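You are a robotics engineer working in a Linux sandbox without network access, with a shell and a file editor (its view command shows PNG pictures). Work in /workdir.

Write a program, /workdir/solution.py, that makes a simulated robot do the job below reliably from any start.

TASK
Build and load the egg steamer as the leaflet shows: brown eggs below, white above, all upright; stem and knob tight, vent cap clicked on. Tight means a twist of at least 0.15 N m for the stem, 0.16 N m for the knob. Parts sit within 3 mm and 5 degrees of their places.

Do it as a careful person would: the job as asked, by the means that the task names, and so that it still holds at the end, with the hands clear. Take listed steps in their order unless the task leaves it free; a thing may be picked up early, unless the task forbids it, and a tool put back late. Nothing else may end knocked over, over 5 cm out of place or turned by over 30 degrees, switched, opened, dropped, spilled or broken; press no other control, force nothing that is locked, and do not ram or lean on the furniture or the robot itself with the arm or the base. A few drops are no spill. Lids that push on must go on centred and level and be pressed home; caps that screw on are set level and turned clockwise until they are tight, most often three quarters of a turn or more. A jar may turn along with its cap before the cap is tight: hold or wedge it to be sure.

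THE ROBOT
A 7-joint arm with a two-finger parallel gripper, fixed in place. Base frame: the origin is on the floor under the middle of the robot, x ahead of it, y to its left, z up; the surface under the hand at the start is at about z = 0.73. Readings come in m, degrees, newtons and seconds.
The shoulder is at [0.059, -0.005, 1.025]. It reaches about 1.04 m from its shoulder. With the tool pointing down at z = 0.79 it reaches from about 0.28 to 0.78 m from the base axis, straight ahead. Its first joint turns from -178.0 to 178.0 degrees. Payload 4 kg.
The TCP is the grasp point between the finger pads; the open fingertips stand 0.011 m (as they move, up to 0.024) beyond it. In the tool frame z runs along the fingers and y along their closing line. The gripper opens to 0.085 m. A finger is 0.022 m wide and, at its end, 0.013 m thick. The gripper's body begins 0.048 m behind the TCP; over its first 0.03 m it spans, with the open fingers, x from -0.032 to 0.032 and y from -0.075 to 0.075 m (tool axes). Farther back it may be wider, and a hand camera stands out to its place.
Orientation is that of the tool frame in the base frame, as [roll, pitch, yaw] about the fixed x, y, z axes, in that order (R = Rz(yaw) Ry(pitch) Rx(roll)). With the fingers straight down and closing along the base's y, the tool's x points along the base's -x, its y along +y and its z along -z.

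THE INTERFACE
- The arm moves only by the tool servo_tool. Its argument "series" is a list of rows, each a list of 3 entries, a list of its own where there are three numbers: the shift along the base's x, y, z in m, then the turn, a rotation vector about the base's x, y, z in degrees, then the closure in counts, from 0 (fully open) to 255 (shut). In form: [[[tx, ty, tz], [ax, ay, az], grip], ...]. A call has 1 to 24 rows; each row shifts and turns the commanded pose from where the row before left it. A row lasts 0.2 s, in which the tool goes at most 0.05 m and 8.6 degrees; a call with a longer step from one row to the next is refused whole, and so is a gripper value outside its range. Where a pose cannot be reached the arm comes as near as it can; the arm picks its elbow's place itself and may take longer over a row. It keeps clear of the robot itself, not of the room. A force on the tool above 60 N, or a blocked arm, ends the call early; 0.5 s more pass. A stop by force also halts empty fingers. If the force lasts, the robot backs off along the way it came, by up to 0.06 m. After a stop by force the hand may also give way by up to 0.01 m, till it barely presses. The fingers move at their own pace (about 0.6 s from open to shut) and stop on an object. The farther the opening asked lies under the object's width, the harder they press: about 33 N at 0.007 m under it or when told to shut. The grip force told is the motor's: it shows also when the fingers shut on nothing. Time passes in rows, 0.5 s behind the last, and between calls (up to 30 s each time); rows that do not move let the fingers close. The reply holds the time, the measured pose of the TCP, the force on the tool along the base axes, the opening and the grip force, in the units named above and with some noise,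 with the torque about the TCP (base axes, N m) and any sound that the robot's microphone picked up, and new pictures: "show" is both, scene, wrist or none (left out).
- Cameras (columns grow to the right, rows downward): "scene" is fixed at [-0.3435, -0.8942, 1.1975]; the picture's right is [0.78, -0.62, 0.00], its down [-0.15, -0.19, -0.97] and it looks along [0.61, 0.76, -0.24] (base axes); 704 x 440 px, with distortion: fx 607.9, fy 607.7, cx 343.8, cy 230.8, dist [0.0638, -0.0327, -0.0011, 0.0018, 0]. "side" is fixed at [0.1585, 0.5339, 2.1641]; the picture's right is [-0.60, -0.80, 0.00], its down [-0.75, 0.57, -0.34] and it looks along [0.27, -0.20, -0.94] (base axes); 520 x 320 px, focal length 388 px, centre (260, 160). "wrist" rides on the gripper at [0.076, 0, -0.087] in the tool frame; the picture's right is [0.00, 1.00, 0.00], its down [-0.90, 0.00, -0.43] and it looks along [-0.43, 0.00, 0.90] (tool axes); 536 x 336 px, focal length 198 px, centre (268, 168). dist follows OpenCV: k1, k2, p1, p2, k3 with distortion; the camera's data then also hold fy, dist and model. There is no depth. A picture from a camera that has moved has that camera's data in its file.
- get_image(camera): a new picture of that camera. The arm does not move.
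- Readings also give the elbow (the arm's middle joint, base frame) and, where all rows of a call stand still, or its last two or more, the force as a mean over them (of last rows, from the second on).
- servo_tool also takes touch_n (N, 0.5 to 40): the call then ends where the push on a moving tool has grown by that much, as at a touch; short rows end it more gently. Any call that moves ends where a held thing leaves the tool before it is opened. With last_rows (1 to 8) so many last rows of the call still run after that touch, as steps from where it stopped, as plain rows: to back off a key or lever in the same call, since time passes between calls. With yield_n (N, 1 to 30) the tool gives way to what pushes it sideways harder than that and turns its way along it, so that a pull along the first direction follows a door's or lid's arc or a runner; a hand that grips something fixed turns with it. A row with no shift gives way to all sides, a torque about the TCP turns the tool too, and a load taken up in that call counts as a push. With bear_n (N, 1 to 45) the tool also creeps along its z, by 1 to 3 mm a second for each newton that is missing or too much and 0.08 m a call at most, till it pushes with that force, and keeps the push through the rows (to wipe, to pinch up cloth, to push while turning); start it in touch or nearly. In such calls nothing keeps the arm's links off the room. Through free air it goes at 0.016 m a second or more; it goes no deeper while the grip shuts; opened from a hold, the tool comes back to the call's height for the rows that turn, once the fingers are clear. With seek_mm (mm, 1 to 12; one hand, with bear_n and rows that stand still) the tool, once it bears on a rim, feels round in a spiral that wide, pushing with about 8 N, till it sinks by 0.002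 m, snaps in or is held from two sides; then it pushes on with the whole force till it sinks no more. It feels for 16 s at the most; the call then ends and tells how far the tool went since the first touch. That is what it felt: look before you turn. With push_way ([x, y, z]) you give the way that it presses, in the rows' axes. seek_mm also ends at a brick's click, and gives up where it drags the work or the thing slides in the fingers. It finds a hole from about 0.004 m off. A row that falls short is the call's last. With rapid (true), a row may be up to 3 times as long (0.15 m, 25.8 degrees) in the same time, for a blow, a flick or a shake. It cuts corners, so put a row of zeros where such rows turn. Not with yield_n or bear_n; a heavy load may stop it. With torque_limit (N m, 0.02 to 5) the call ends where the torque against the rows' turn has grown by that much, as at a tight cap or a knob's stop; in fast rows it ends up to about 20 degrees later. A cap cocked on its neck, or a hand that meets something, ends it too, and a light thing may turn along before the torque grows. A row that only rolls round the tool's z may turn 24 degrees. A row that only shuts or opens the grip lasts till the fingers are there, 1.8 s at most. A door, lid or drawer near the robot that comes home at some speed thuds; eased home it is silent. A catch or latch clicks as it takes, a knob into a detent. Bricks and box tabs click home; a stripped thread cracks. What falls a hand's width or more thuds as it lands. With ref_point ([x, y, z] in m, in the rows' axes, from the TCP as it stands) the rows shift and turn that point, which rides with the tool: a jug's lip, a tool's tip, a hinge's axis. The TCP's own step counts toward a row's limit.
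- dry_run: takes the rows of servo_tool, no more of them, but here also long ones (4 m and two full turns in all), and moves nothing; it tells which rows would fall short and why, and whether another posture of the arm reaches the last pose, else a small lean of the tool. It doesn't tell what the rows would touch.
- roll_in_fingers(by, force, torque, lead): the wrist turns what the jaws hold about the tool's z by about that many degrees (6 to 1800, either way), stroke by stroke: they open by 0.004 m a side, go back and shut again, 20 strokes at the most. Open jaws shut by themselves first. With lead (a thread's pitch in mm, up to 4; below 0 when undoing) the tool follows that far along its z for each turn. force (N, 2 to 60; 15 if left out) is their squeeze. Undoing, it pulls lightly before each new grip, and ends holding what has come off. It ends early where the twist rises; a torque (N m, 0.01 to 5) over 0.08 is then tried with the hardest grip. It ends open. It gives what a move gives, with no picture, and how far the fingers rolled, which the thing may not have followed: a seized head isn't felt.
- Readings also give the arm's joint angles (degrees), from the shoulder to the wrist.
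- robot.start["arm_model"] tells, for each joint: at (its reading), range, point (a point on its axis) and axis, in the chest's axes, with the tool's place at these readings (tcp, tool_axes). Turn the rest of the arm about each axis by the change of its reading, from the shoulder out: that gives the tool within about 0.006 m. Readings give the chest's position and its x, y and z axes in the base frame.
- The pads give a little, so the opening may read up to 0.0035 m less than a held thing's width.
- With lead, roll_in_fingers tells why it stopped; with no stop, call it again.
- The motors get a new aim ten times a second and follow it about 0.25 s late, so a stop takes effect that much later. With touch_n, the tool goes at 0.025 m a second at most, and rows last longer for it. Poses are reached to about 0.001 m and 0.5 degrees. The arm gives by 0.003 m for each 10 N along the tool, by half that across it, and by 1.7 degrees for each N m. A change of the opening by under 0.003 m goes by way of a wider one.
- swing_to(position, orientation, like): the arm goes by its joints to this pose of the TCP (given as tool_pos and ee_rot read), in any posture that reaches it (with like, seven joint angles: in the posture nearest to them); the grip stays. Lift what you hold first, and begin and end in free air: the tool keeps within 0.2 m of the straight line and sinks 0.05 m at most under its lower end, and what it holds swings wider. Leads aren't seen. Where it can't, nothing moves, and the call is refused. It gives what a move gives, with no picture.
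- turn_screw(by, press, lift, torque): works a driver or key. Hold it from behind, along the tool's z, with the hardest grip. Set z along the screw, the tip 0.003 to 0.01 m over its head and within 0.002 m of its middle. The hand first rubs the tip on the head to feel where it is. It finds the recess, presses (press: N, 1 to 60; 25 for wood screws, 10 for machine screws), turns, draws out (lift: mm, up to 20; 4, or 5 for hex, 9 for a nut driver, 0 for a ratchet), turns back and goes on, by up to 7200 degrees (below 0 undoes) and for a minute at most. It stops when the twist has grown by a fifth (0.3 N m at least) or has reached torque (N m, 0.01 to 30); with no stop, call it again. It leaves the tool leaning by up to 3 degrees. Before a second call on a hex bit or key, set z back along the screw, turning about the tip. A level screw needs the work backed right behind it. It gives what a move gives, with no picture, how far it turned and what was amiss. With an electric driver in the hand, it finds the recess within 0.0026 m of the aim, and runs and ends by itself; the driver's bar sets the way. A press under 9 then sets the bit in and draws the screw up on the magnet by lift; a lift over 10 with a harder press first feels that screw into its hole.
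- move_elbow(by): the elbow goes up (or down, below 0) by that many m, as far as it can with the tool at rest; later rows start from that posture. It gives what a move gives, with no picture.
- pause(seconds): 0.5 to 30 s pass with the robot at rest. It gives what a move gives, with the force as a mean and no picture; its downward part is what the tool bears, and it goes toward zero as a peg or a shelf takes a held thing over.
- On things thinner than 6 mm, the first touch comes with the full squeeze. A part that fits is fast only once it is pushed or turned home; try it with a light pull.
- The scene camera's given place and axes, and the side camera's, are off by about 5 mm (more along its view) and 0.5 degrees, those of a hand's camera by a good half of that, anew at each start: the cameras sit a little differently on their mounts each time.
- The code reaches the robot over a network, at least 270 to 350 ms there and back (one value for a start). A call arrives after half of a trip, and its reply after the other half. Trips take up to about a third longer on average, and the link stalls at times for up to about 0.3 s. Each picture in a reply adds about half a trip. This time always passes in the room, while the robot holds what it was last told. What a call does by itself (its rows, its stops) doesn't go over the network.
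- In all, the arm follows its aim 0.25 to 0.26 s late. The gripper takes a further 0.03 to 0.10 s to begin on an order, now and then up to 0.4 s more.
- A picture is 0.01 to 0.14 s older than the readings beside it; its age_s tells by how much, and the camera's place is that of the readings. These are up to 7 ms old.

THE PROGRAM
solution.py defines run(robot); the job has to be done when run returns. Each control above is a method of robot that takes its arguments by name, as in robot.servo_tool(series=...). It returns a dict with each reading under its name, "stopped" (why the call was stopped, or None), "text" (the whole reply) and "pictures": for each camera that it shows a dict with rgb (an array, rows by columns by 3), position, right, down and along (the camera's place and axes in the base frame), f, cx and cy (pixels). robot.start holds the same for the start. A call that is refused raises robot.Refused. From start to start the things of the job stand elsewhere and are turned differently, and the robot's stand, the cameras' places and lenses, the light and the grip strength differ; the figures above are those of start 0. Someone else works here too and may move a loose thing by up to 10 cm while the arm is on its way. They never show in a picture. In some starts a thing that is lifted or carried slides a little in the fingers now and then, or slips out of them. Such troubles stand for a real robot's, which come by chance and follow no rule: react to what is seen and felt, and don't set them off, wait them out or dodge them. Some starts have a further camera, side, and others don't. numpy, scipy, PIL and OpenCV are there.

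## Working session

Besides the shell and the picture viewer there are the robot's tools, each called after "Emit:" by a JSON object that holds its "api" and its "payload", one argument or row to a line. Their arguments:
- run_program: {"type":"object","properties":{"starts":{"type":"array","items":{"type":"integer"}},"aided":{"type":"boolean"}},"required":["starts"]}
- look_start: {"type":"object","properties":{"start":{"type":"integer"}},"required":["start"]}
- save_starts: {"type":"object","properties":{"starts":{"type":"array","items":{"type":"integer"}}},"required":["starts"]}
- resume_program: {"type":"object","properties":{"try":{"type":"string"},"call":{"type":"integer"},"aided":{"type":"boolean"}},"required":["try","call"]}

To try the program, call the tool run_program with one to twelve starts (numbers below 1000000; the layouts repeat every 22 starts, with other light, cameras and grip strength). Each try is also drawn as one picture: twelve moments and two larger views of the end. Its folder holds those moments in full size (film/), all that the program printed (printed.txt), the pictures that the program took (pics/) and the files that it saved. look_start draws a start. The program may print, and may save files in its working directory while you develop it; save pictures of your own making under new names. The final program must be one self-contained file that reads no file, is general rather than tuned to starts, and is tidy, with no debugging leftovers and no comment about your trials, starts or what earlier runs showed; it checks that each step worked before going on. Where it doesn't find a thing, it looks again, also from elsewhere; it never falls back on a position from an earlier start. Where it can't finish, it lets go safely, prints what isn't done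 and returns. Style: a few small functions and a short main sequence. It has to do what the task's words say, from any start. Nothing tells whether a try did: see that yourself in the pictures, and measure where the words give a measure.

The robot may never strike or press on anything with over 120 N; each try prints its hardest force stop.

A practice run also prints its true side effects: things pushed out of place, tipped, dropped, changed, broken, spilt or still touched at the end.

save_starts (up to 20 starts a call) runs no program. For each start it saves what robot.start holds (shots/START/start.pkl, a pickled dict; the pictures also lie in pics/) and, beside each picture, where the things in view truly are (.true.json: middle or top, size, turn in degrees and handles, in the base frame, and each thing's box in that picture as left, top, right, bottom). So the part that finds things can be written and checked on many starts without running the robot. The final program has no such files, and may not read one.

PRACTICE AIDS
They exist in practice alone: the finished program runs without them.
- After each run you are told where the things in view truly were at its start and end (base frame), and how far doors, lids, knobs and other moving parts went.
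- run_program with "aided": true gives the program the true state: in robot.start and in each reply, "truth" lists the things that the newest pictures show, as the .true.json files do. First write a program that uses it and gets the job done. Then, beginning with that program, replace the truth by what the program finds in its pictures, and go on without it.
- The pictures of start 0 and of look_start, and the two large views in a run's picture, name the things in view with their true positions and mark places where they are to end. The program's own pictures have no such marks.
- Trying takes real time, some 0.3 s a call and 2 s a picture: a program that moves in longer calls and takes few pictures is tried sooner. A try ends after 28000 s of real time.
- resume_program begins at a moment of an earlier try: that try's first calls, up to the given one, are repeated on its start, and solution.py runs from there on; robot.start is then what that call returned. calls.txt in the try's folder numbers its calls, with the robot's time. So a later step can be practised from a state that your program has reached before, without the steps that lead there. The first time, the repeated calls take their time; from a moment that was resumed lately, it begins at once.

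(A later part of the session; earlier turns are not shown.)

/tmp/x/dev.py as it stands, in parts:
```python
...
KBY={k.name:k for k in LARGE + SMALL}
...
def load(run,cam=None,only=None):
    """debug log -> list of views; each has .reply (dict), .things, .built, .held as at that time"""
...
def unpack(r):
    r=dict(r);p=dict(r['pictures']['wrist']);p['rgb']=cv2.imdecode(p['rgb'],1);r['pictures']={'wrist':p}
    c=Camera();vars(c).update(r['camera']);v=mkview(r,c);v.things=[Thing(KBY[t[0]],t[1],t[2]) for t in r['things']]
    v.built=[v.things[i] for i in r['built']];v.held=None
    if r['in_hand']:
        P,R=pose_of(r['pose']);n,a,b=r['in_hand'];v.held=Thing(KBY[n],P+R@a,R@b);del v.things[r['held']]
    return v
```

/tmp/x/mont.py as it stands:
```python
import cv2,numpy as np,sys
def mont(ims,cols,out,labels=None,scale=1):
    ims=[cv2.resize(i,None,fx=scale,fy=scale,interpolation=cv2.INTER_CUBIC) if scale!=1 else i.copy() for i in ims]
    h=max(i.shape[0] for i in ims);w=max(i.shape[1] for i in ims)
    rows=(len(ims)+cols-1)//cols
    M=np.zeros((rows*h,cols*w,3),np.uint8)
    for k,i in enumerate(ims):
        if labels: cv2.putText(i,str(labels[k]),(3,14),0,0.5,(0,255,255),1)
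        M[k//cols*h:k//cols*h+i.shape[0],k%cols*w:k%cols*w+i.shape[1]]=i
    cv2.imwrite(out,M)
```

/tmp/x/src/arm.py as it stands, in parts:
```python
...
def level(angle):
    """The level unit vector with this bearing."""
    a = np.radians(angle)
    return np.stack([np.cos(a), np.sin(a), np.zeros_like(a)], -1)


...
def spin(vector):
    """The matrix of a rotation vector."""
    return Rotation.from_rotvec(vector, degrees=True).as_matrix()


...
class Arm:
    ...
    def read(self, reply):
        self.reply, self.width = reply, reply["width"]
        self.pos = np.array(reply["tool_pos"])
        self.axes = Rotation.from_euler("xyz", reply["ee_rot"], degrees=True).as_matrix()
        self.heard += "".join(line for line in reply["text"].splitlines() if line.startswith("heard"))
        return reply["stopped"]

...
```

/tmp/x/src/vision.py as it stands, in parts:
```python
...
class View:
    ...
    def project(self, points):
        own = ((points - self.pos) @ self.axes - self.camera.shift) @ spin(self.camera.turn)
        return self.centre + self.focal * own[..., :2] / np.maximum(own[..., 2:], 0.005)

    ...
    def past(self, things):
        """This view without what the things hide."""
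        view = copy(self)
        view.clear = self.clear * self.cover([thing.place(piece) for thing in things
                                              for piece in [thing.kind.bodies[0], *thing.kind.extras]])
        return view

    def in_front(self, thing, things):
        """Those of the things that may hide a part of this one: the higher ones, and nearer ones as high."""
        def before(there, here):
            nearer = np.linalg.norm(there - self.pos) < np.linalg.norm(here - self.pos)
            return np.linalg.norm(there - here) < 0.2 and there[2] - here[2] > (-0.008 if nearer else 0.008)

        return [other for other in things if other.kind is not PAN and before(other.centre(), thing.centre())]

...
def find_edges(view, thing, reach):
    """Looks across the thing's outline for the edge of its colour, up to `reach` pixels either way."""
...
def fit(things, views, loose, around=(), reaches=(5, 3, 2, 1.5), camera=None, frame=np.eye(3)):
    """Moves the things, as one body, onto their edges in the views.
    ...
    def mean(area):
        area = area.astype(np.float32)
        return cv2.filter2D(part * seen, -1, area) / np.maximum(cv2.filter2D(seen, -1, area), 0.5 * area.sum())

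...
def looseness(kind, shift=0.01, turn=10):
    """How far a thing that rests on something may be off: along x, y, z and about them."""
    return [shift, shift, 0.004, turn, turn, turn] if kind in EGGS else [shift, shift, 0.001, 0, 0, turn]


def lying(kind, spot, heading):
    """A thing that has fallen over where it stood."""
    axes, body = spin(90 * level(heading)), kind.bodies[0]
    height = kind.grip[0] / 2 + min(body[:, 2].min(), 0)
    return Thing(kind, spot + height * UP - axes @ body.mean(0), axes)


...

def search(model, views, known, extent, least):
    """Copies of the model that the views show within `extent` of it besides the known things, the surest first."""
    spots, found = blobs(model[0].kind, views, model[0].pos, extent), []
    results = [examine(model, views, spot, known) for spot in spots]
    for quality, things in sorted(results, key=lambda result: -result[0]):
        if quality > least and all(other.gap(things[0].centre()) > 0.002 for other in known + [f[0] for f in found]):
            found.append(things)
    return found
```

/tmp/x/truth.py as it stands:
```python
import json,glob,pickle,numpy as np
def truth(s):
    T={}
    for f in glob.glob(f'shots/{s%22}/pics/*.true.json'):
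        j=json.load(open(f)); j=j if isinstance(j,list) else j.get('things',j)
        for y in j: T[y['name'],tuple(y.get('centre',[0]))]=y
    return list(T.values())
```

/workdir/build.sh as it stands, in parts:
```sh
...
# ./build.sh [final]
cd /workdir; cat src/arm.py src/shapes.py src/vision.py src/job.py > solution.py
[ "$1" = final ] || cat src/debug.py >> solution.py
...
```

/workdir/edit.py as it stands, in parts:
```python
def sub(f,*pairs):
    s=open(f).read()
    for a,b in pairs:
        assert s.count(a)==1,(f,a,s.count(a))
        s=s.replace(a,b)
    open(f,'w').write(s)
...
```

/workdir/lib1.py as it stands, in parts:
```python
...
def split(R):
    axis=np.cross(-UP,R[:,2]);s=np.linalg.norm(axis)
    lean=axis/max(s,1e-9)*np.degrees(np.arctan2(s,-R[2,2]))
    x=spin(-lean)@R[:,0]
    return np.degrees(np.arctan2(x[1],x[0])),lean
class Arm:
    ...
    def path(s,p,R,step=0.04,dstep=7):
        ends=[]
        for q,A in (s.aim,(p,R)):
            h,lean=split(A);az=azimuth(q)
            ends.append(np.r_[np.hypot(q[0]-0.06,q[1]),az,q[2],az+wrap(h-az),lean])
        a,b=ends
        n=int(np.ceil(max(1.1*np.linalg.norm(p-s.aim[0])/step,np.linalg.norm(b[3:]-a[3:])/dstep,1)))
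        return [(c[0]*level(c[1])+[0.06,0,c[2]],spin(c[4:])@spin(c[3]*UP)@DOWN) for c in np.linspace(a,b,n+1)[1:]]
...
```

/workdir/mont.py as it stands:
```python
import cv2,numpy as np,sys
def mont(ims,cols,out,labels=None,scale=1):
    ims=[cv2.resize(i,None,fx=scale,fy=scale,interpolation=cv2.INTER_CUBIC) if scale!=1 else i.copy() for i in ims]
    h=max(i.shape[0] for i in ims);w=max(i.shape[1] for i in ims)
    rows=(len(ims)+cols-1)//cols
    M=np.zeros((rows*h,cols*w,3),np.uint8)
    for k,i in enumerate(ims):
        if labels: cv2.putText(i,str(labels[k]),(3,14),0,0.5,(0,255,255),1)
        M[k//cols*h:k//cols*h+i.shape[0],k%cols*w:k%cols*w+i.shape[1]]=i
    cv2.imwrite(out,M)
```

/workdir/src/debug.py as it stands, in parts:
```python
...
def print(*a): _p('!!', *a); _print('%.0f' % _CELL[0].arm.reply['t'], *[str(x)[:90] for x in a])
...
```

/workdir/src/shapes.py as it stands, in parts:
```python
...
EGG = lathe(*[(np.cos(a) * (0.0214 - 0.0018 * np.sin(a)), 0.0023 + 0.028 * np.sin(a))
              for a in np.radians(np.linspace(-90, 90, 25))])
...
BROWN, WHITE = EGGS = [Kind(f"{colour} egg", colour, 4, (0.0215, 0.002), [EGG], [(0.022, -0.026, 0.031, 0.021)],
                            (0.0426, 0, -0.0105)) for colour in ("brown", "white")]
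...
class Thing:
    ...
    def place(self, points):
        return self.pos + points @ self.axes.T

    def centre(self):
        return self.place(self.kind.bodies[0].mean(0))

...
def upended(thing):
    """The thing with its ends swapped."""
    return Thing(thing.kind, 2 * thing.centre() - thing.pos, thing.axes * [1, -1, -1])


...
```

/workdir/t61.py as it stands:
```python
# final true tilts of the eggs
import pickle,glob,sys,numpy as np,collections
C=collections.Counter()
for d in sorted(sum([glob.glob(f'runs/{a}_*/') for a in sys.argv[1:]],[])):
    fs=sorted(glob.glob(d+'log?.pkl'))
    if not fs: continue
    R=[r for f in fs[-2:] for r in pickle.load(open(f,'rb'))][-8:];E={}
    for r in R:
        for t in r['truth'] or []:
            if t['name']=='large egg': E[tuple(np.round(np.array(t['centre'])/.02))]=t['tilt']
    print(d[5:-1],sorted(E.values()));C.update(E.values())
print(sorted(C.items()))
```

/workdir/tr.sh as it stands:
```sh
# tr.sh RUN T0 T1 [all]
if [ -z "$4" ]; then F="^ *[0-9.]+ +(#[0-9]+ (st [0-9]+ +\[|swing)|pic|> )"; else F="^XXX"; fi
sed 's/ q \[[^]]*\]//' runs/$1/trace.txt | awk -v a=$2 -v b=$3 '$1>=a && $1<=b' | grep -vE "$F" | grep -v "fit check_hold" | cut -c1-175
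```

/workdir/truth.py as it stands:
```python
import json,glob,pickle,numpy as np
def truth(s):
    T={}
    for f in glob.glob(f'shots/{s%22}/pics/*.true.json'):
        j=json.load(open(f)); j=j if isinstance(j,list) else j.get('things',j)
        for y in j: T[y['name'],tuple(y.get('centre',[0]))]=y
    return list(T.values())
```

```bash
cd /workdir && cat > t64.py <<'E'
# collect the views in which a leaning egg was located
from dev import *
import re
out=[]
for d in sorted(glob.glob('runs/043_*')+glob.glob('runs/03[1267]_*')):
    if not os.path.exists(d+'/trace.txt') if (os:=__import__('os')) else 0: continue
    L=open(d+'/trace.txt').read().split('\n');cases=[];pics=[];on=False
    for l in L:
        if '> locate' in l: on='egg' in l;pics=[]
        elif '> ' in l and 'reach' not in l: on=False
        m=re.search(r' pic (\d+)',l)
        if m and on: pics.append(int(m[1]))
        m=re.search(r'fit confirm (\d)v 1t q (\S+) (\w+ egg) \[([^\]]*)\] tilt ([\d.]+)@(\S+) yaw \S+ TRUE (\[.*\]) yaw (\S+) tilt (\S+)',l)
        if m and on and int(m[1])>1 and float(m[9])>8: cases.append((pics[:],m[3],np.array(m[4].split(),float),float(m[5]),float(m[6]),eval(m[7]),float(m[8]),float(m[9])));on=False
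    if cases:
        R=[r for f in sorted(glob.glob(d+'/log*.pkl')) for r in pickle.load(open(f,'rb'))]
        out+=[(d[5:],[R[i] for i in c[0]],*c[1:]) for c in cases if R]
pickle.dump(out,open('/tmp/lying.pkl','wb'));print(len(out))
E
python3 t64.py; cat > t65.py <<'E'
from dev import *
def cost(thing,views,around):
    e=0;n=0
    for v in views:
        v=v.past(v.in_front(thing,around));p,nr,px,sh=find_edges(v,thing,1.5);m=((v.project(thing.place(p))-px)*nr).sum(1);e+=np.minimum(m**2,.5).sum()+.5*(sh-len(m));n+=sh
    return e/n
for d,recs,name,pos,tilt,az,tc,tyaw,ttilt in pickle.load(open('/tmp/lying.pkl','rb')):
    V=[unpack(r) for r in recs];around=[t for t in V[-1].things if np.linalg.norm(t.pos-pos)>.015]
    e=Thing(KBY[name],pos,spin(tilt*level(az+90)));s=''
    for W in (V[:-1],V):
        F=[fit([g],W,looseness(BROWN,.003),around) for g in (e,upended(e))]
        s+=' || '+' / '.join('q%.2f t%3.0f d%.1f'%(q,t.tilt(),1000*np.linalg.norm(t.centre()-tc)) for q,(t,) in F)
    print('%-13s %s z%.3f true%3d'%(d.replace('_start',' '),name[0],tc[2],ttilt),s)
E
python3 t65.py
```

```text
87
031 89        w z0.751 true104  || q0.74 t106 d1.0 / q0.55 t 72 d0.9 || q0.71 t105 d1.0 / q0.52 t 68 d1.7
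031 89        w z0.836 true 41  || q0.91 t 41 d0.4 / q0.74 t139 d2.0 || q0.88 t 40 d0.6 / q0.77 t140 d2.6
031 95        w z0.751 true 93  || q0.94 t 95 d0.7 / q0.70 t 81 d0.9 || q0.93 t 94 d0.6 / q0.63 t 82 d1.1
031 95        w z0.836 true 55  || q0.88 t 55 d0.6 / q0.68 t125 d1.6 || q0.87 t 55 d0.5 / q0.73 t126 d2.2
031 97        w z0.751 true 93  || q0.87 t 93 d0.3 / q0.69 t 83 d1.1 || q0.88 t 92 d0.4 / q0.72 t 88 d2.3
031 97        w z0.835 true 10  || q0.86 t 11 d1.4 / q0.84 t166 d2.7 || q0.85 t 12 d1.4 / q0.82 t163 d3.0
031 99        b z0.765 true 31  || q0.95 t 32 d1.0 / q0.81 t146 d1.6 || q0.93 t 32 d1.2 / q0.81 t146 d1.5
032 104       b z0.765 true 50  || q0.90 t 52 d0.7 / q0.80 t127 d1.4 || q0.89 t 51 d1.0 / q0.84 t129 d1.6
032 104       b z0.768 true 15  || q0.80 t 16 d0.8 / q0.78 t161 d2.6 || q0.78 t 16 d0.8 / q0.78 t159 d2.5
032 109       b z0.751 true 93  || q0.91 t 93 d0.7 / q0.69 t 85 d1.7 || q0.85 t 92 d0.5 / q0.68 t 89 d2.8
032 109       b z0.768 true 28  || q0.69 t 29 d1.0 / q0.72 t150 d2.5 || q0.74 t 30 d0.6 / q0.66 t147 d2.4
032 109       b z0.768 true  9  || q0.71 t  8 d1.0 / q0.69 t170 d4.2 || q0.75 t 11 d0.9 / q0.71 t165 d3.6
032 111       b z0.751 true 93  || q0.85 t 92 d0.9 / q0.58 t 81 d1.2 || q0.82 t 94 d1.1 / q0.59 t 80 d1.3
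032 111       b z0.769 true 57  || q0.73 t 59 d0.7 / q0.63 t124 d2.0 || q0.71 t 59 d1.0 / q0.57 t122 d1.9
032 111       b z0.768 true 32  || q0.78 t 33 d1.5 / q0.74 t142 d1.2 || q0.78 t 33 d1.6 / q0.73 t146 d1.5
032 111       w z0.751 true104  || q0.66 t106 d0.4 / q0.52 t 70 d2.3 || q0.67 t105 d0.5 / q0.55 t 66 d2.7
032 111       w z0.836 true 50  || q0.91 t 50 d0.7 / q0.75 t129 d2.6 || q0.87 t 50 d0.8 / q0.76 t129 d2.9
032 111       w z0.751 true 93  || q0.96 t 91 d1.0 / q0.67 t 87 d1.8 || q0.94 t 93 d0.9 / q0.61 t 85 d1.8
032 111       w z0.752 true 82  || q0.91 t 79 d0.5 / q0.70 t102 d1.7 || q0.91 t 82 d0.5 / q0.68 t 94 d1.5
032 111       w z0.836 true 48  || q0.89 t 48 d0.6 / q0.68 t132 d1.7 || q0.84 t 48 d0.7 / q0.70 t132 d2.4
032 124       w z0.765 true 18  || q0.96 t 18 d1.6 / q0.92 t158 d1.6 || q0.94 t 18 d1.4 / q0.88 t155 d1.6
036 127       b z0.765 true 14  || q0.91 t 16 d1.7 / q0.93 t161 d1.9 || q0.89 t 15 d1.8 / q0.89 t164 d2.1
036 127       b z0.765 true 26  || q0.93 t 28 d1.6 / q0.93 t150 d1.6 || q0.93 t 28 d1.6 / q0.89 t151 d2.0
036 129       b z0.768 true 10  || q0.77 t  9 d0.7 / q0.77 t170 d3.1 || q0.74 t  8 d0.4 / q0.72 t173 d3.0
036 131       b z0.751 true101  || q0.88 t106 d1.3 / q0.65 t 72 d1.6 || q0.84 t102 d1.1 / q0.59 t 76 d1.6
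036 131       b z0.769 true 59  || q0.69 t 54 d1.1 / q0.58 t126 d2.6 || q0.74 t 62 d0.7 / q0.57 t118 d2.0
036 131       b z0.768 true 18  || q0.72 t 19 d1.2 / q0.76 t159 d3.1 || q0.79 t 20 d1.0 / q0.75 t156 d3.0
036 132       w z0.752 true 82  || q0.89 t 82 d1.2 / q0.74 t 98 d2.1 || q0.86 t 84 d1.0 / q0.65 t 97 d2.1
036 132       w z0.835 true 31  || q0.88 t 31 d1.4 / q0.75 t149 d0.9 || q0.83 t 32 d1.4 / q0.73 t148 d1.8
036 133       w z0.751 true104  || q0.71 t105 d1.0 / q0.51 t 73 d1.2 || q0.68 t105 d1.1 / q0.50 t 69 d2.1
036 133       w z0.836 true 40  || q0.92 t 41 d0.5 / q0.78 t139 d2.6 || q0.88 t 41 d0.5 / q0.79 t138 d3.2
036 136       w z0.751 true104  || q0.92 t104 d1.9 / q0.72 t 74 d2.7 || q0.87 t103 d1.5 / q0.60 t 75 d1.8
036 136       w z0.835 true 19  || q0.88 t 20 d1.7 / q0.86 t156 d1.2 || q0.82 t 20 d1.7 / q0.80 t155 d1.1
037 139       w z0.751 true 93  || q0.92 t 95 d0.8 / q0.70 t 80 d1.2 || q0.91 t 94 d0.7 / q0.64 t 80 d1.1
037 139       w z0.836 true 55  || q0.85 t 56 d0.7 / q0.66 t124 d1.7 || q0.84 t 56 d0.7 / q0.73 t124 d1.9
037 139       w z0.835 true 15  || q0.78 t 15 d0.9 / q0.83 t159 d2.5 || q0.77 t 16 d0.5 / q0.81 t158 d2.8
037 141       w z0.751 true 93  || q0.94 t 95 d1.1 / q0.71 t 84 d2.1 || q0.91 t 95 d1.1 / q0.61 t 84 d2.1
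037 141       w z0.836 true 73  || q0.94 t 73 d0.8 / q0.59 t108 d1.4 || q0.87 t 72 d0.7 / q0.56 t106 d1.1
037 141       w z0.836 true 45  || q0.92 t 45 d0.9 / q0.78 t136 d2.0 || q0.89 t 44 d0.7 / q0.78 t137 d2.4
037 148       w z0.751 true 93  || q0.77 t 93 d0.9 / q0.55 t 81 d1.3 || q0.72 t 92 d1.0 / q0.51 t 78 d1.4
037 148       w z0.836 true 37  || q0.82 t 37 d0.6 / q0.62 t142 d2.2 || q0.74 t 37 d0.6 / q0.65 t141 d3.3
037 149       w z0.765 true 10  || q0.95 t 13 d1.2 / q0.95 t165 d2.5 || q0.94 t 12 d1.1 / q0.92 t165 d2.3
037 150       b z0.751 true102  || q0.89 t104 d1.2 / q0.67 t 73 d2.2 || q0.79 t107 d1.6 / q0.63 t 72 d2.1
037 150       b z0.769 true 60  || q0.78 t 55 d0.8 / q0.67 t125 d2.4 || q0.76 t 60 d0.8 / q0.61 t125 d2.5
037 150       b z0.768 true 19  || q0.77 t 20 d0.9 / q0.71 t157 d1.8 || q0.76 t 19 d1.3 / q0.71 t156 d1.7
043 0         b z0.769 true118  || q0.52 t 18 d2.4 / q0.45 t163 d3.2 || q0.55 t 13 d2.8 / q0.57 t166 d4.2
043 0         b z0.751 true109  || q0.81 t108 d1.2 / q0.64 t 66 d2.0 || q0.80 t110 d1.0 / q0.63 t 67 d2.2
043 0         b z0.751 true 93  || q0.83 t 91 d0.7 / q0.64 t 87 d1.8 || q0.83 t 92 d0.9 / q0.60 t 84 d1.9
043 10        b z0.751 true 93  || q0.90 t 91 d1.8 / q0.55 t 88 d1.6 || q0.89 t 92 d1.9 / q0.56 t 85 d2.6
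043 10        b z0.751 true 93  || q0.84 t 91 d1.8 / q0.56 t 84 d2.4 || q0.87 t 92 d1.7 / q0.59 t 87 d2.7
043 10        b z0.751 true 93  || q0.82 t 90 d2.1 / q0.62 t 86 d2.9 || q0.82 t 94 d1.8 / q0.57 t 87 d2.8
043 10        b z0.751 true 93  || q0.84 t 97 d1.6 / q0.65 t 84 d1.7 || q0.82 t 98 d1.9 / q0.58 t 82 d2.2
043 14        b z0.751 true 93  || q0.81 t 93 d1.4 / q0.60 t 82 d2.5 || q0.80 t 95 d1.6 / q0.57 t 84 d2.1
043 14        b z0.768 true 27  || q0.70 t 27 d1.9 / q0.68 t148 d1.5 || q0.71 t 27 d2.2 / q0.64 t145 d1.4
043 14        b z0.771 true 93  || q0.91 t 96 d1.9 / q0.57 t 81 d2.6 || q0.83 t 94 d1.6 / q0.55 t 85 d2.9
043 14        b z0.768 true 28  || q0.67 t 25 d0.8 / q0.68 t154 d1.6 || q0.70 t 29 d1.2 / q0.61 t143 d1.7
043 14        b z0.768 true 73  || q0.71 t 73 d1.4 / q0.55 t103 d2.7 || q0.67 t 73 d1.5 / q0.53 t100 d2.6
043 14        b z0.769 true 36  || q0.78 t 35 d0.6 / q0.66 t141 d2.2 || q0.77 t 35 d0.6 / q0.61 t140 d2.1
043 159       b z0.766 true 21  || q0.93 t 23 d1.4 / q0.94 t155 d3.1 || q0.92 t 22 d1.4 / q0.92 t155 d3.2
043 159       b z0.769 true 75  || q0.78 t 72 d0.8 / q0.59 t106 d2.0 || q0.79 t 75 d0.2 / q0.68 t104 d2.1
043 17        b z0.757 true 23  || q0.86 t 22 d1.8 / q0.84 t154 d1.5 || q0.82 t 21 d1.6 / q0.78 t151 d1.7
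043 17        b z0.757 true 25  || q0.86 t 25 d1.3 / q0.83 t152 d2.3 || q0.84 t 25 d1.3 / q0.78 t152 d2.6
043 17        b z0.751 true 93  || q0.86 t 94 d0.9 / q0.75 t 80 d1.1 || q0.87 t 92 d0.7 / q0.65 t 80 d1.3
043 17        b z0.769 true 46  || q0.71 t 40 d1.7 / q0.58 t137 d2.1 || q0.76 t 45 d0.6 / q0.57 t129 d1.6
043 17        b z0.751 true 93  || q0.85 t 93 d0.7 / q0.67 t 90 d2.0 || q0.86 t 93 d1.0 / q0.58 t 86 d1.8
043 17        b z0.751 true104  || q0.89 t106 d0.8 / q0.57 t 71 d1.8 || q0.87 t104 d0.6 / q0.55 t 75 d1.7
043 2         b z0.751 true102  || q0.87 t103 d0.9 / q0.64 t 76 d2.5 || q0.86 t102 d1.0 / q0.59 t 77 d2.7
043 2         b z0.769 true 42  || q0.74 t 45 d1.0 / q0.72 t133 d2.1 || q0.74 t 45 d0.7 / q0.64 t132 d2.1
043 2         b z0.765 true 10  || q0.91 t  9 d1.2 / q0.93 t166 d2.9 || q0.86 t 10 d1.0 / q0.85 t167 d3.2
043 2         b z0.773 true 63  || q0.71 t114 d1.9 / q0.81 t 65 d1.2 || q0.64 t114 d1.8 / q0.76 t 65 d0.9
043 20        b z0.765 true 21  || q0.92 t 19 d1.5 / q0.90 t155 d2.3 || q0.92 t 20 d1.5 / q0.90 t154 d2.4
043 20        b z0.751 true 93  || q0.89 t 92 d0.9 / q0.65 t 85 d1.7 || q0.91 t 91 d1.0 / q0.62 t 83 d1.7
043 20        b z0.751 true 93  || q0.84 t 88 d0.8 / q0.59 t 83 d1.8 || q0.83 t 92 d0.8 / q0.64 t 90 d2.7
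043 20        b z0.751 true101  || q0.78 t102 d1.2 / q0.59 t 74 d2.4 || q0.82 t100 d1.3 / q0.60 t 74 d2.6
043 20        b z0.768 true 61  || q0.72 t 57 d1.4 / q0.60 t120 d1.8 || q0.73 t 58 d1.4 / q0.57 t120 d1.7
043 20        b z0.769 true 38  || q0.72 t 37 d1.0 / q0.62 t139 d2.7 || q0.77 t 37 d1.0 / q0.60 t139 d2.4
043 21        b z0.771 true 93  || q0.94 t 94 d0.4 / q0.59 t 84 d0.9 || q0.92 t 93 d0.5 / q0.56 t 83 d1.0
043 21        b z0.768 true 47  || q0.76 t 49 d0.3 / q0.67 t131 d1.3 || q0.75 t 48 d0.3 / q0.69 t133 d1.5
043 21        b z0.768 true 17  || q0.69 t 19 d0.3 / q0.74 t159 d3.3 || q0.75 t 19 d0.6 / q0.72 t157 d3.2
043 21        b z0.751 true 93  || q0.88 t 91 d0.7 / q0.58 t 87 d1.5 || q0.88 t 93 d0.5 / q0.54 t 82 d1.4
043 21        b z0.751 true 93  || q0.87 t 91 d0.9 / q0.71 t 93 d2.4 || q0.87 t 90 d1.0 / q0.64 t 94 d2.5
043 21        b z0.751 true 93  || q0.85 t 91 d0.8 / q0.56 t 90 d2.4 || q0.85 t 94 d0.6 / q0.55 t 87 d2.0
043 21        b z0.769 true 75  || q0.69 t 72 d0.9 / q0.56 t 97 d1.5 || q0.73 t 75 d0.7 / q0.52 t 99 d1.7
043 21        b z0.769 true 38  || q0.69 t 40 d1.3 / q0.67 t139 d2.0 || q0.66 t 39 d1.4 / q0.61 t137 d2.3
043 21        b z0.751 true 93  || q0.83 t 92 d0.6 / q0.55 t 85 d1.7 || q0.85 t 94 d0.5 / q0.54 t 87 d1.6
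043 21        b z0.769 true 75  || q0.73 t 69 d1.1 / q0.56 t102 d1.7 || q0.72 t 74 d1.1 / q0.51 t104 d2.0
043 21        b z0.769 true 32  || q0.76 t 33 d1.1 / q0.73 t144 d2.8 || q0.79 t 33 d1.1 / q0.67 t142 d2.6
```

```bash
cd /workdir && bash tr.sh 043_start0 511 632; echo; bash tr.sh 043_start0 660 790 | head -50; python3 t61.py 043
```

```text
 511.8 !! Setback: DROP at r 0.064
 524.5   fit update 2v 1t q 0.36 brown egg [0.4766 0.1304 0.7001] tilt 0.9@-75 yaw 2.9 TRUE [0.475, 0.131, 0.769] yaw 71.0 tilt 118
 524.5   search brown egg ['brown egg [0.4769 0.1312 0.765 ] tilt 13.2@-151 yaw -3.3']
 533.0   fit update 2v 3t q 0.66 rack [0.5143 0.0875 0.7496] tilt 0.0@0 yaw -91.4 TRUE [0.514, 0.088, 0.761] yaw 178.0 tilt 0
 541.9   fit update 2v 1t q 0.50 brown egg [0.4763 0.1347 0.7721] tilt 14.2@-123 yaw -1.7 TRUE [0.475, 0.131, 0.769] yaw 71.0 tilt 118
 541.9   search brown egg ['brown egg [0.4769 0.1313 0.765 ] tilt 20.1@-132 yaw 0.1']
 541.9   grasp heading 80 tilt 10 breadth 0.0436
 550.7   fit confirm 1v 1t q 0.42 brown egg [0.4774 0.132  0.7634] tilt 19.7@-133 yaw 0.1 TRUE [0.475, 0.131, 0.769] yaw 71.0 tilt 118
 550.7   fit confirm 3v 1t q 0.46 brown egg [0.477  0.1326 0.7664] tilt 15.5@-158 yaw 0.5 TRUE [0.475, 0.131, 0.769] yaw 71.0 tilt 118
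 550.7      #260 st 15 {'touch_n': 5} [0.4762, 0.1336, 0.7811] F [-0.9, -0.4, -0.5] Mz 0.02 w 0.0595 0.0 
 566.3   place heading 114 tilt 27 1.0 seat [0.4771 0.1266 0.7664]
 571.6   held check_hold brown egg [0.4774 0.127  0.8277] tilt 0.2@46 yaw 30.0
 571.6   fit confirm 1v 3t q 0.70 rack [0.5142 0.0875 0.7496] tilt 0.0@0 yaw -91.2 TRUE [0.514, 0.088, 0.761] yaw 178.0 tilt 0
 571.6   fit confirm 3v 3t q 0.64 rack [0.5143 0.0875 0.7496] tilt 0.0@0 yaw -91.3 TRUE [0.514, 0.088, 0.761] yaw 178.0 tilt 0
 571.6   fit confirm 3v 1t q 0.71 rack [0.5143 0.0875 0.7495] tilt 0.0@0 yaw -91.4 TRUE [0.514, 0.088, 0.761] yaw 178.0 tilt 0
 573.9      #274 st 7 {'touch_n': 3} [0.4771, 0.1339, 0.7856] F [-1.1, -0.9, -0.4] Mz 0.0 w 0.0434 13.0 
 578.2      #277 st 21 {'touch_n': 2} [0.4768, 0.1339, 0.7839] F [-0.1, 0.2, 0.7] Mz -0.01 w 0.0434 12.1 ['stopped in row 4: TOUCH']
 579.9      #278 st 10 {'bear_n': 6, 'push_way': [0, 0, -1], 'yield_n': 1} [0.477, 0.1343, 0.7828] F [-1.0, -1.1, 5.7] Mz -0.04 w 0.0434 11.9 ['mean force: [-0.66, -0.61, 4.65
 582.7   held release brown egg [0.4774 0.1268 0.7681] tilt 0.4@-143 yaw 29.9
 599.5   fit update 2v 4t q 0.64 rack [0.5143 0.0874 0.7497] tilt 0.0@0 yaw -91.5 TRUE [0.514, 0.088, 0.761] yaw 178.0 tilt 0
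 609.8   fit update 2v 1t q 0.94 brown egg [0.4718 0.3387 0.7635] tilt 2.4@-116 yaw 4.8 TRUE [0.471, 0.339, 0.765] yaw -90.0 tilt 0
 609.8   grasp heading 24 tilt 0 breadth 0.0426
 618.0   fit confirm 1v 1t q 0.95 brown egg [0.4718 0.3383 0.7622] tilt 2.4@-118 yaw 4.7 TRUE [0.471, 0.339, 0.765] yaw -90.0 tilt 0
 618.0   fit confirm 3v 1t q 0.93 brown egg [0.4719 0.3386 0.7633] tilt 0.6@-117 yaw 5.2 TRUE [0.471, 0.339, 0.765] yaw -90.0 tilt 0
 618.0      #298 st 15 {'touch_n': 5} [0.472, 0.3372, 0.7785] F [-0.2, 0.5, 0.0] Mz 0.04 w 0.0591 0.0 
 628.5   place heading 29 tilt 0 1.0 seat [0.5534 0.1246 0.7665]
 631.1 !! Setback: DROP at r 0.114

 660.3   fit update 2v 1t q 0.81 brown egg [0.4673 0.2157 0.7519] tilt 107.0@-99 yaw -9.3 TRUE [0.466, 0.214, 0.751] yaw 50.0 tilt 109
 660.3   grasp heading 84 tilt 30 breadth 0.0456
 685.2   clearing [ 0.4753 -0.1113  0.7296]
 697.1   fit update 2v 1t q 0.81 brown egg [0.4674 0.2158 0.7523] tilt 107.7@-99 yaw -10.1 TRUE [0.466, 0.214, 0.751] yaw 50.0 tilt 109
 697.1   grasp heading 83 tilt 30 breadth 0.0456
 707.5   fit confirm 1v 1t q 0.89 brown egg [0.4671 0.2164 0.752 ] tilt 107.8@-99 yaw -10.0 TRUE [0.466, 0.214, 0.751] yaw 50.0 tilt 109
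 707.5   fit confirm 3v 1t q 0.80 brown egg [0.4673 0.2161 0.7521] tilt 109.0@-100 yaw -10.5 TRUE [0.466, 0.214, 0.751] yaw 50.0 tilt 109
 707.5      #349 st 15 {'touch_n': 5} [0.4712, 0.2099, 0.7677] F [0.0, -0.6, 0.4] Mz 0.02 w 0.0612 0.1 
 720.5   place heading 91 tilt 30 0.0 seat [ 0.4753 -0.1113  0.7516]
 727.8      #358 st 24 {'touch_n': 3} [0.4771, -0.1194, 0.773] F [0.1, 0.1, -0.7] Mz 0.0 w 0.0458 15.6 
 733.4      #359 st 20 {'touch_n': 3} [0.4767, -0.1197, 0.7667] F [-0.5, 0.2, -0.2] Mz 0.01 w 0.0458 15.6 ['stopped in row 5: TOUCH']
 735.3   held release brown egg [ 0.4787 -0.1115  0.7519] tilt 109.0@-134 yaw -45.3
 752.8   fit update 2v 1t q 0.07 brown egg [ 0.4735 -0.1177  0.6997] tilt 108.6@-136 yaw -46.4 TRUE [0.482, -0.109, 0.751] yaw -29.0 tilt 93
 752.8   search brown egg ['brown egg [ 0.4843 -0.1074  0.7511] tilt 88.6@-134 yaw -43.8']
 752.8   grasp heading 60 tilt 20 breadth 0.0426
 762.3   fit confirm 1v 1t q 0.93 brown egg [ 0.4847 -0.1073  0.7502] tilt 88.8@-134 yaw -43.9 TRUE [0.482, -0.109, 0.751] yaw -29.0 tilt 93
 762.3   fit confirm 3v 1t q 0.83 brown egg [ 0.4845 -0.1074  0.7508] tilt 90.8@-134 yaw -44.0 TRUE [0.482, -0.109, 0.751] yaw -29.0 tilt 93
 762.3      #373 st 15 {'touch_n': 5} [0.4797, -0.1109, 0.7698] F [0.1, 0.1, 0.0] Mz 0.01 w 0.0587 0.1 
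 772.6   place heading -70 tilt 34 0.6 seat [0.5514 0.0484 0.7663]
 782.3   held check_hold brown egg [0.5521 0.0483 0.8258] tilt 36.1@115 yaw -149.9
 782.3   fit confirm 1v 4t q 0.51 rack [0.5138 0.0878 0.7492] tilt 0.0@0 yaw -91.3 TRUE [0.514, 0.087, 0.761] yaw 179.0 tilt 0
 782.3   fit confirm 3v 4t q 0.58 rack [0.5142 0.0876 0.7495] tilt 0.0@0 yaw -91.4 TRUE [0.514, 0.087, 0.761] yaw 179.0 tilt 0
 782.3   fit confirm 3v 1t q 0.75 rack [0.5142 0.0875 0.7496] tilt 0.0@0 yaw -91.6 TRUE [0.514, 0.087, 0.761] yaw 179.0 tilt 0
 784.5      #383 st 8 {'touch_n': 3} [0.5526, 0.0414, 0.7855] F [-0.9, -0.3, -1.1] Mz 0.03 w 0.0421 12.8 
 789.0      #386 st 21 {'touch_n': 2} [0.5554, 0.0418, 0.7816] F [0.3, -0.5, 0.0] Mz -0.03 w 0.0421 12.5 ['stopped in row 8: TOUCH']
043_start0 [0, 0, 0, 0, 1, 2, 93, 99]
043_start10 [0, 0, 0, 0, 1, 1, 1, 1, 1]
043_start14 [0, 0, 0, 1, 2, 2, 2, 2, 2]
043_start159 [0, 0, 0, 0, 1, 4, 13, 93]
043_start17 [0, 0, 0, 1, 1, 1, 1, 1, 3]
043_start2 [0, 0, 0, 0, 0, 1, 2, 117, 117, 158, 158]
043_start20 [0, 0, 0, 0, 0, 1, 2, 2, 2, 38]
043_start21 [0, 0, 0, 0, 1, 1, 1, 2, 2, 32]
[(0, 32), (1, 18), (2, 12), (3, 1), (4, 1), (13, 1), (32, 1), (38, 1), (93, 2), (99, 1), (117, 2), (158, 2)]
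```

```bash
cd /workdir && bash tr.sh 043_start159 720 960 | grep -v "fit confirm.*rack" | cut -c1-160; grep -A3 -B8 "stem did not" runs/043_start17/trace.txt | cut -c1-200
```

```text
 720.0 !! Setback: DROP at r 0.066
 733.8   fit update 2v 1t q 0.33 brown egg [0.4796 0.1282 0.7008] tilt 24.2@48 yaw -2.9 TRUE [0.469, 0.123, 0.768] yaw -103.0 tilt 14
 733.8   search brown egg ['brown egg [0.3901 0.1264 0.7639] tilt 17.3@-54 yaw -0.2']
 742.7   fit update 2v 4t q 0.64 rack [0.4297 0.0869 0.7504] tilt 0.0@0 yaw -1.0 TRUE [0.43, 0.087, 0.761] yaw -91.0 tilt 0
 742.7   fit neighbour 2v 1t q 0.49 brown egg [0.3902 0.1254 0.7664] tilt 16.6@-51 yaw -0.9 TRUE [0.392, 0.129, 0.769] yaw 155.0 tilt 75
 742.7   search brown egg ['brown egg [0.3926 0.1304 0.772 ] tilt 28.4@-93 yaw 1.9']
 751.9   fit update 2v 1t q 0.46 brown egg [0.3921 0.1309 0.7712] tilt 30.7@-111 yaw -1.5 TRUE [0.392, 0.129, 0.769] yaw 155.0 tilt 75
 751.9   search brown egg ['brown egg [0.3924 0.1214 0.7583] tilt 87.9@72 yaw -18.3']
 751.9   grasp heading 62 tilt 20 breadth 0.0426
 760.6   fit confirm 1v 1t q 0.44 brown egg [0.3908 0.1237 0.7648] tilt 87.6@72 yaw -17.7 TRUE [0.392, 0.129, 0.769] yaw 155.0 tilt 75
 760.6 !! Setback: the brown egg is not where it was
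 773.6   fit update 2v 4t q 0.64 rack [0.4296 0.0869 0.7504] tilt 0.0@0 yaw -1.1 TRUE [0.43, 0.087, 0.761] yaw -91.0 tilt 0
 782.3   fit update 2v 1t q 0.77 brown egg [0.3913 0.1266 0.7691] tilt 72.3@75 yaw -14.5 TRUE [0.392, 0.129, 0.769] yaw 155.0 tilt 75
 782.3   grasp heading 74 tilt 40 breadth 0.0436
 793.2   fit confirm 1v 1t q 0.86 brown egg [0.3915 0.1271 0.7687] tilt 73.0@76 yaw -14.0 TRUE [0.392, 0.129, 0.769] yaw 155.0 tilt 75
 793.2   fit confirm 3v 1t q 0.79 brown egg [0.3915 0.1267 0.7686] tilt 75.1@77 yaw -13.2 TRUE [0.392, 0.129, 0.769] yaw 155.0 tilt 75
 793.2      #390 st 15 {'touch_n': 5} [0.3885, 0.138, 0.7846] F [-0.1, -0.2, 0.0] Mz -0.02 w 0.06 0.1 
 805.6   place heading -80 tilt 38 1.0 seat [0.3921 0.1258 0.7672]
 821.2   held check_hold brown egg [0.3927 0.1275 0.8284] tilt 0.3@37 yaw -165.2
 823.3      #405 st 8 {'touch_n': 3} [0.395, 0.1388, 0.7871] F [0.9, 0.9, -1.1] Mz -0.02 w 0.0434 8.4 
 828.9      #409 st 21 {'touch_n': 2} [0.3944, 0.1375, 0.7847] F [0.0, -0.7, 2.5] Mz 0.01 w 0.0434 8.0 ['stopped in row 3: TOUCH']
 830.2      #410 st 10 {'bear_n': 6, 'push_way': [0, 0, -1], 'yield_n': 1} [0.3943, 0.1375, 0.7838] F [0.0, -0.1, 5.9] Mz -0.01 w 0.0434 8.7 ['mean force: [-0.2
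 833.1   held release brown egg [0.3921 0.1276 0.7692] tilt 0.5@170 yaw -165.8
 849.5   fit update 2v 5t q 0.62 rack [0.4297 0.0868 0.7504] tilt 0.0@0 yaw -1.3 TRUE [0.43, 0.087, 0.761] yaw -91.0 tilt 0
 861.0   fit update 2v 1t q 0.95 brown egg [0.3848 0.4544 0.7645] tilt 1.8@-81 yaw 7.1 TRUE [0.385, 0.455, 0.765] yaw -87.0 tilt 0
 861.0   grasp heading 95 tilt 0 breadth 0.0426
 870.7   fit confirm 1v 1t q 0.93 brown egg [0.3846 0.4548 0.7648] tilt 1.4@-86 yaw 7.1 TRUE [0.385, 0.455, 0.765] yaw -87.0 tilt 0
 870.7   fit confirm 3v 1t q 0.93 brown egg [0.3848 0.4545 0.7644] tilt 0.9@-57 yaw 7.5 TRUE [0.385, 0.455, 0.765] yaw -87.0 tilt 0
 870.7      #430 st 15 {'touch_n': 5} [0.3843, 0.4532, 0.7798] F [-0.3, 0.0, 0.2] Mz 0.0 w 0.0589 0.1 
 886.0   place heading -60 tilt 0 1.0 seat [0.4671 0.0478 0.7672]
 893.8 !! Setback: DROP at r 0.104
 903.8   fit update 2v 1t q 0.24 brown egg [0.4881 0.1791 0.701 ] tilt 22.4@-79 yaw 7.4 TRUE [0.481, 0.2, 0.758] yaw 146.0 tilt 0
 903.8   search brown egg ['brown egg [0.4805 0.1997 0.7567] tilt 0.4@40 yaw 2.7']
 912.5   fit update 2v 5t q 0.61 rack [0.4298 0.0868 0.7503] tilt 0.0@0 yaw -1.4 TRUE [0.43, 0.087, 0.761] yaw -91.0 tilt 0
 921.7   fit update 2v 1t q 0.79 brown egg [0.4806 0.1994 0.7567] tilt 4.5@59 yaw 0.0 TRUE [0.481, 0.2, 0.758] yaw 146.0 tilt 0
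 921.7   grasp heading -156 tilt 0 breadth 0.0426
 938.3   fit confirm 1v 1t q 0.80 brown egg [0.4805 0.1995 0.7554] tilt 4.2@64 yaw 0.1 TRUE [0.481, 0.2, 0.758] yaw 146.0 tilt 0
 938.3   fit confirm 3v 1t q 0.80 brown egg [0.4805 0.1994 0.7562] tilt 1.9@95 yaw -1.1 TRUE [0.481, 0.2, 0.758] yaw 146.0 tilt 0
 938.3      #468 st 15 {'touch_n': 5} [0.4806, 0.1994, 0.7708] F [0.5, 0.7, -0.2] Mz 0.0 w 0.0593 0.1 
 952.0   place heading -61 tilt 0 1.0 seat [0.467  0.0477 0.7671]
 957.4   held check_hold brown egg [0.468  0.0476 0.8288] tilt 0.3@-120 yaw 75.2
 957.4 !! Setback: the rack is not where it was
 342.8   held check_hold stem [0.4646 0.0791 0.7806] tilt 0.2@-78 yaw -2.4
 342.8      #184 st 3 {'bear_n': 8, 'push_way': [0, 0, -1], 'seek_mm': 3} [0.4624, 0.0741, 0.8355] F [1.4, 4.9, 3.8] Mz 0.01 w 0.0215 32.4 q [6, 30, -4, 112, 2, 37, 55] ['mean force: [-0.48, -0.08, 7.
 360.9      #185 st 1  [0.4618, 0.0725, 0.8356] F [0.5, 2.7, -0.1] Mz 0.01 w 0.0215 33.4 q [6, 30, -4, 112, 2, 38, 56] 
 362.1      #186 st 11 {'touch_n': 3} [0.462, 0.0724, 0.8356] F [1.1, 2.9, 0.2] Mz 0.01 w 0.0215 33.3 q [6, 30, -4, 111, 2, 38, 56] ['stopped in row 2: TOUCH']
 363.3    pic 45 set_on
 363.3   held check_hold stem [0.4638 0.0757 0.7802] tilt 0.3@-133 yaw -2.2
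 363.3   fit check_hold 1v 1t q 0.63 stem [0.4633 0.0752 0.7803] tilt 1.0@67 yaw -2.2 TRUE [0.462, 0.073, 0.815] yaw -157.0 tilt 2
 363.3      #188 st 21 {'touch_n': 2.5} [0.4606, 0.0714, 0.8475] F [0.0, 0.7, -0.5] Mz 0.04 w 0.0215 32.8 q [6, 28, -4, 111, 2, 40, 56] 
 369.1 !! Setback: the stem did not come to rest in its place
 369.1 > recover
 369.1      #189 st 2  [0.4609, 0.071, 0.9081] F [-0.1, 0.2, -0.4] Mz -0.03 w 0.0215 33.3 q [6, 22, -5, 106, 2, 51, 56] 
 370.3 > locate rack
```

```bash
cd /workdir && cat > e_tmp.py <<'E'
from edit import *
sub('src/vision.py',
('''def search(model, views''','''def egg_pose(egg, views, around):
    """Fits an egg, from all manner of turns if it leans or fits poorly; in doubt, its blunt end is taken to be down."""
    fits = [fit([egg], views, looseness(egg.kind, 0.003), around)]
    if fits[0][0] < 0.65 or egg.tilt() > 35:
        turns = [spin(tilt * level(heading)) for tilt in (45, 90, 135) for heading in np.arange(0.0, 360.0, 60.0)]
        guesses = [Thing(egg.kind, egg.centre() - axes @ EGG.mean(0), axes) for axes in turns]
        fits += [fit([guess], views, looseness(egg.kind, 0.005, 20), around) for guess in guesses]
    quality, (best,) = max(fits, key=lambda result: result[0] - 0.08 * (result[1][0].tilt() > 135))
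    return quality, best


def search(model, views'''))
E
python3 e_tmp.py; cat > t66.py <<'E'
from dev import *
rng=np.random.default_rng(0);bad=0;n=0;t0=time.time()
for d,recs,name,pos,tilt,az,tc,tyaw,ttilt in pickle.load(open('/tmp/lying.pkl','rb'))[int(sys.argv[1])::2]:
    V=[unpack(r) for r in recs][:-1];around=[t for t in V[-1].things if np.linalg.norm(t.pos-pos)>.02]
    e=Thing(KBY[name],pos,spin(tilt*level(az+90)));s=''
    up=fit([Thing(e.kind,pos+[0,0,-.006],np.eye(3))],V,looseness(BROWN),around)[1][0]
    for g in (e,up)+((upended(e),) if 40<ttilt else ()):
        q,t=egg_pose(g,V,around);ok=abs(t.tilt()-ttilt)<10 and np.linalg.norm(t.centre()-tc)<.004;bad+=not ok;n+=1
        s+=' | q%.2f t%3.0f d%.1f%s'%(q,t.tilt(),1000*np.linalg.norm(t.centre()-tc),'' if ok else ' BAD')
    if 'BAD' in s or ttilt in(118,63): print('%-13s %s z%.3f true%3d'%(d.replace('_start',' '),name[0],tc[2],ttilt),s,flush=True)
print(bad,n,time.time()-t0)
E
python3 t66.py 0 > o0.txt & python3 t66.py 1 > o1.txt; wait; cat o0.txt o1.txt
```

```text
043 2         b z0.751 true102  | q0.87 t103 d0.9 | q0.66 t 26 d6.2 BAD | q0.87 t103 d0.9
043 21        b z0.769 true 75  | q0.71 t 66 d1.1 | q0.69 t 59 d1.2 BAD | q0.71 t 66 d1.1
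2 114 41.35182023048401
036 131       b z0.769 true 59  | q0.72 t 53 d1.2 | q0.70 t 46 d2.0 BAD | q0.72 t 53 d1.2
037 150       b z0.769 true 60  | q0.80 t 53 d1.2 | q0.77 t 49 d1.4 BAD | q0.80 t 53 d1.2
043 0         b z0.769 true118  | q0.75 t120 d1.1 | q0.74 t119 d1.0 | q0.75 t120 d1.1
043 2         b z0.773 true 63  | q0.73 t 66 d1.2 | q0.77 t 66 d1.2 | q0.82 t 65 d1.1
043 21        b z0.769 true 75  | q0.73 t 69 d1.1 | q0.71 t 62 d1.1 BAD | q0.72 t 66 d1.0
3 117 50.05699276924133
```

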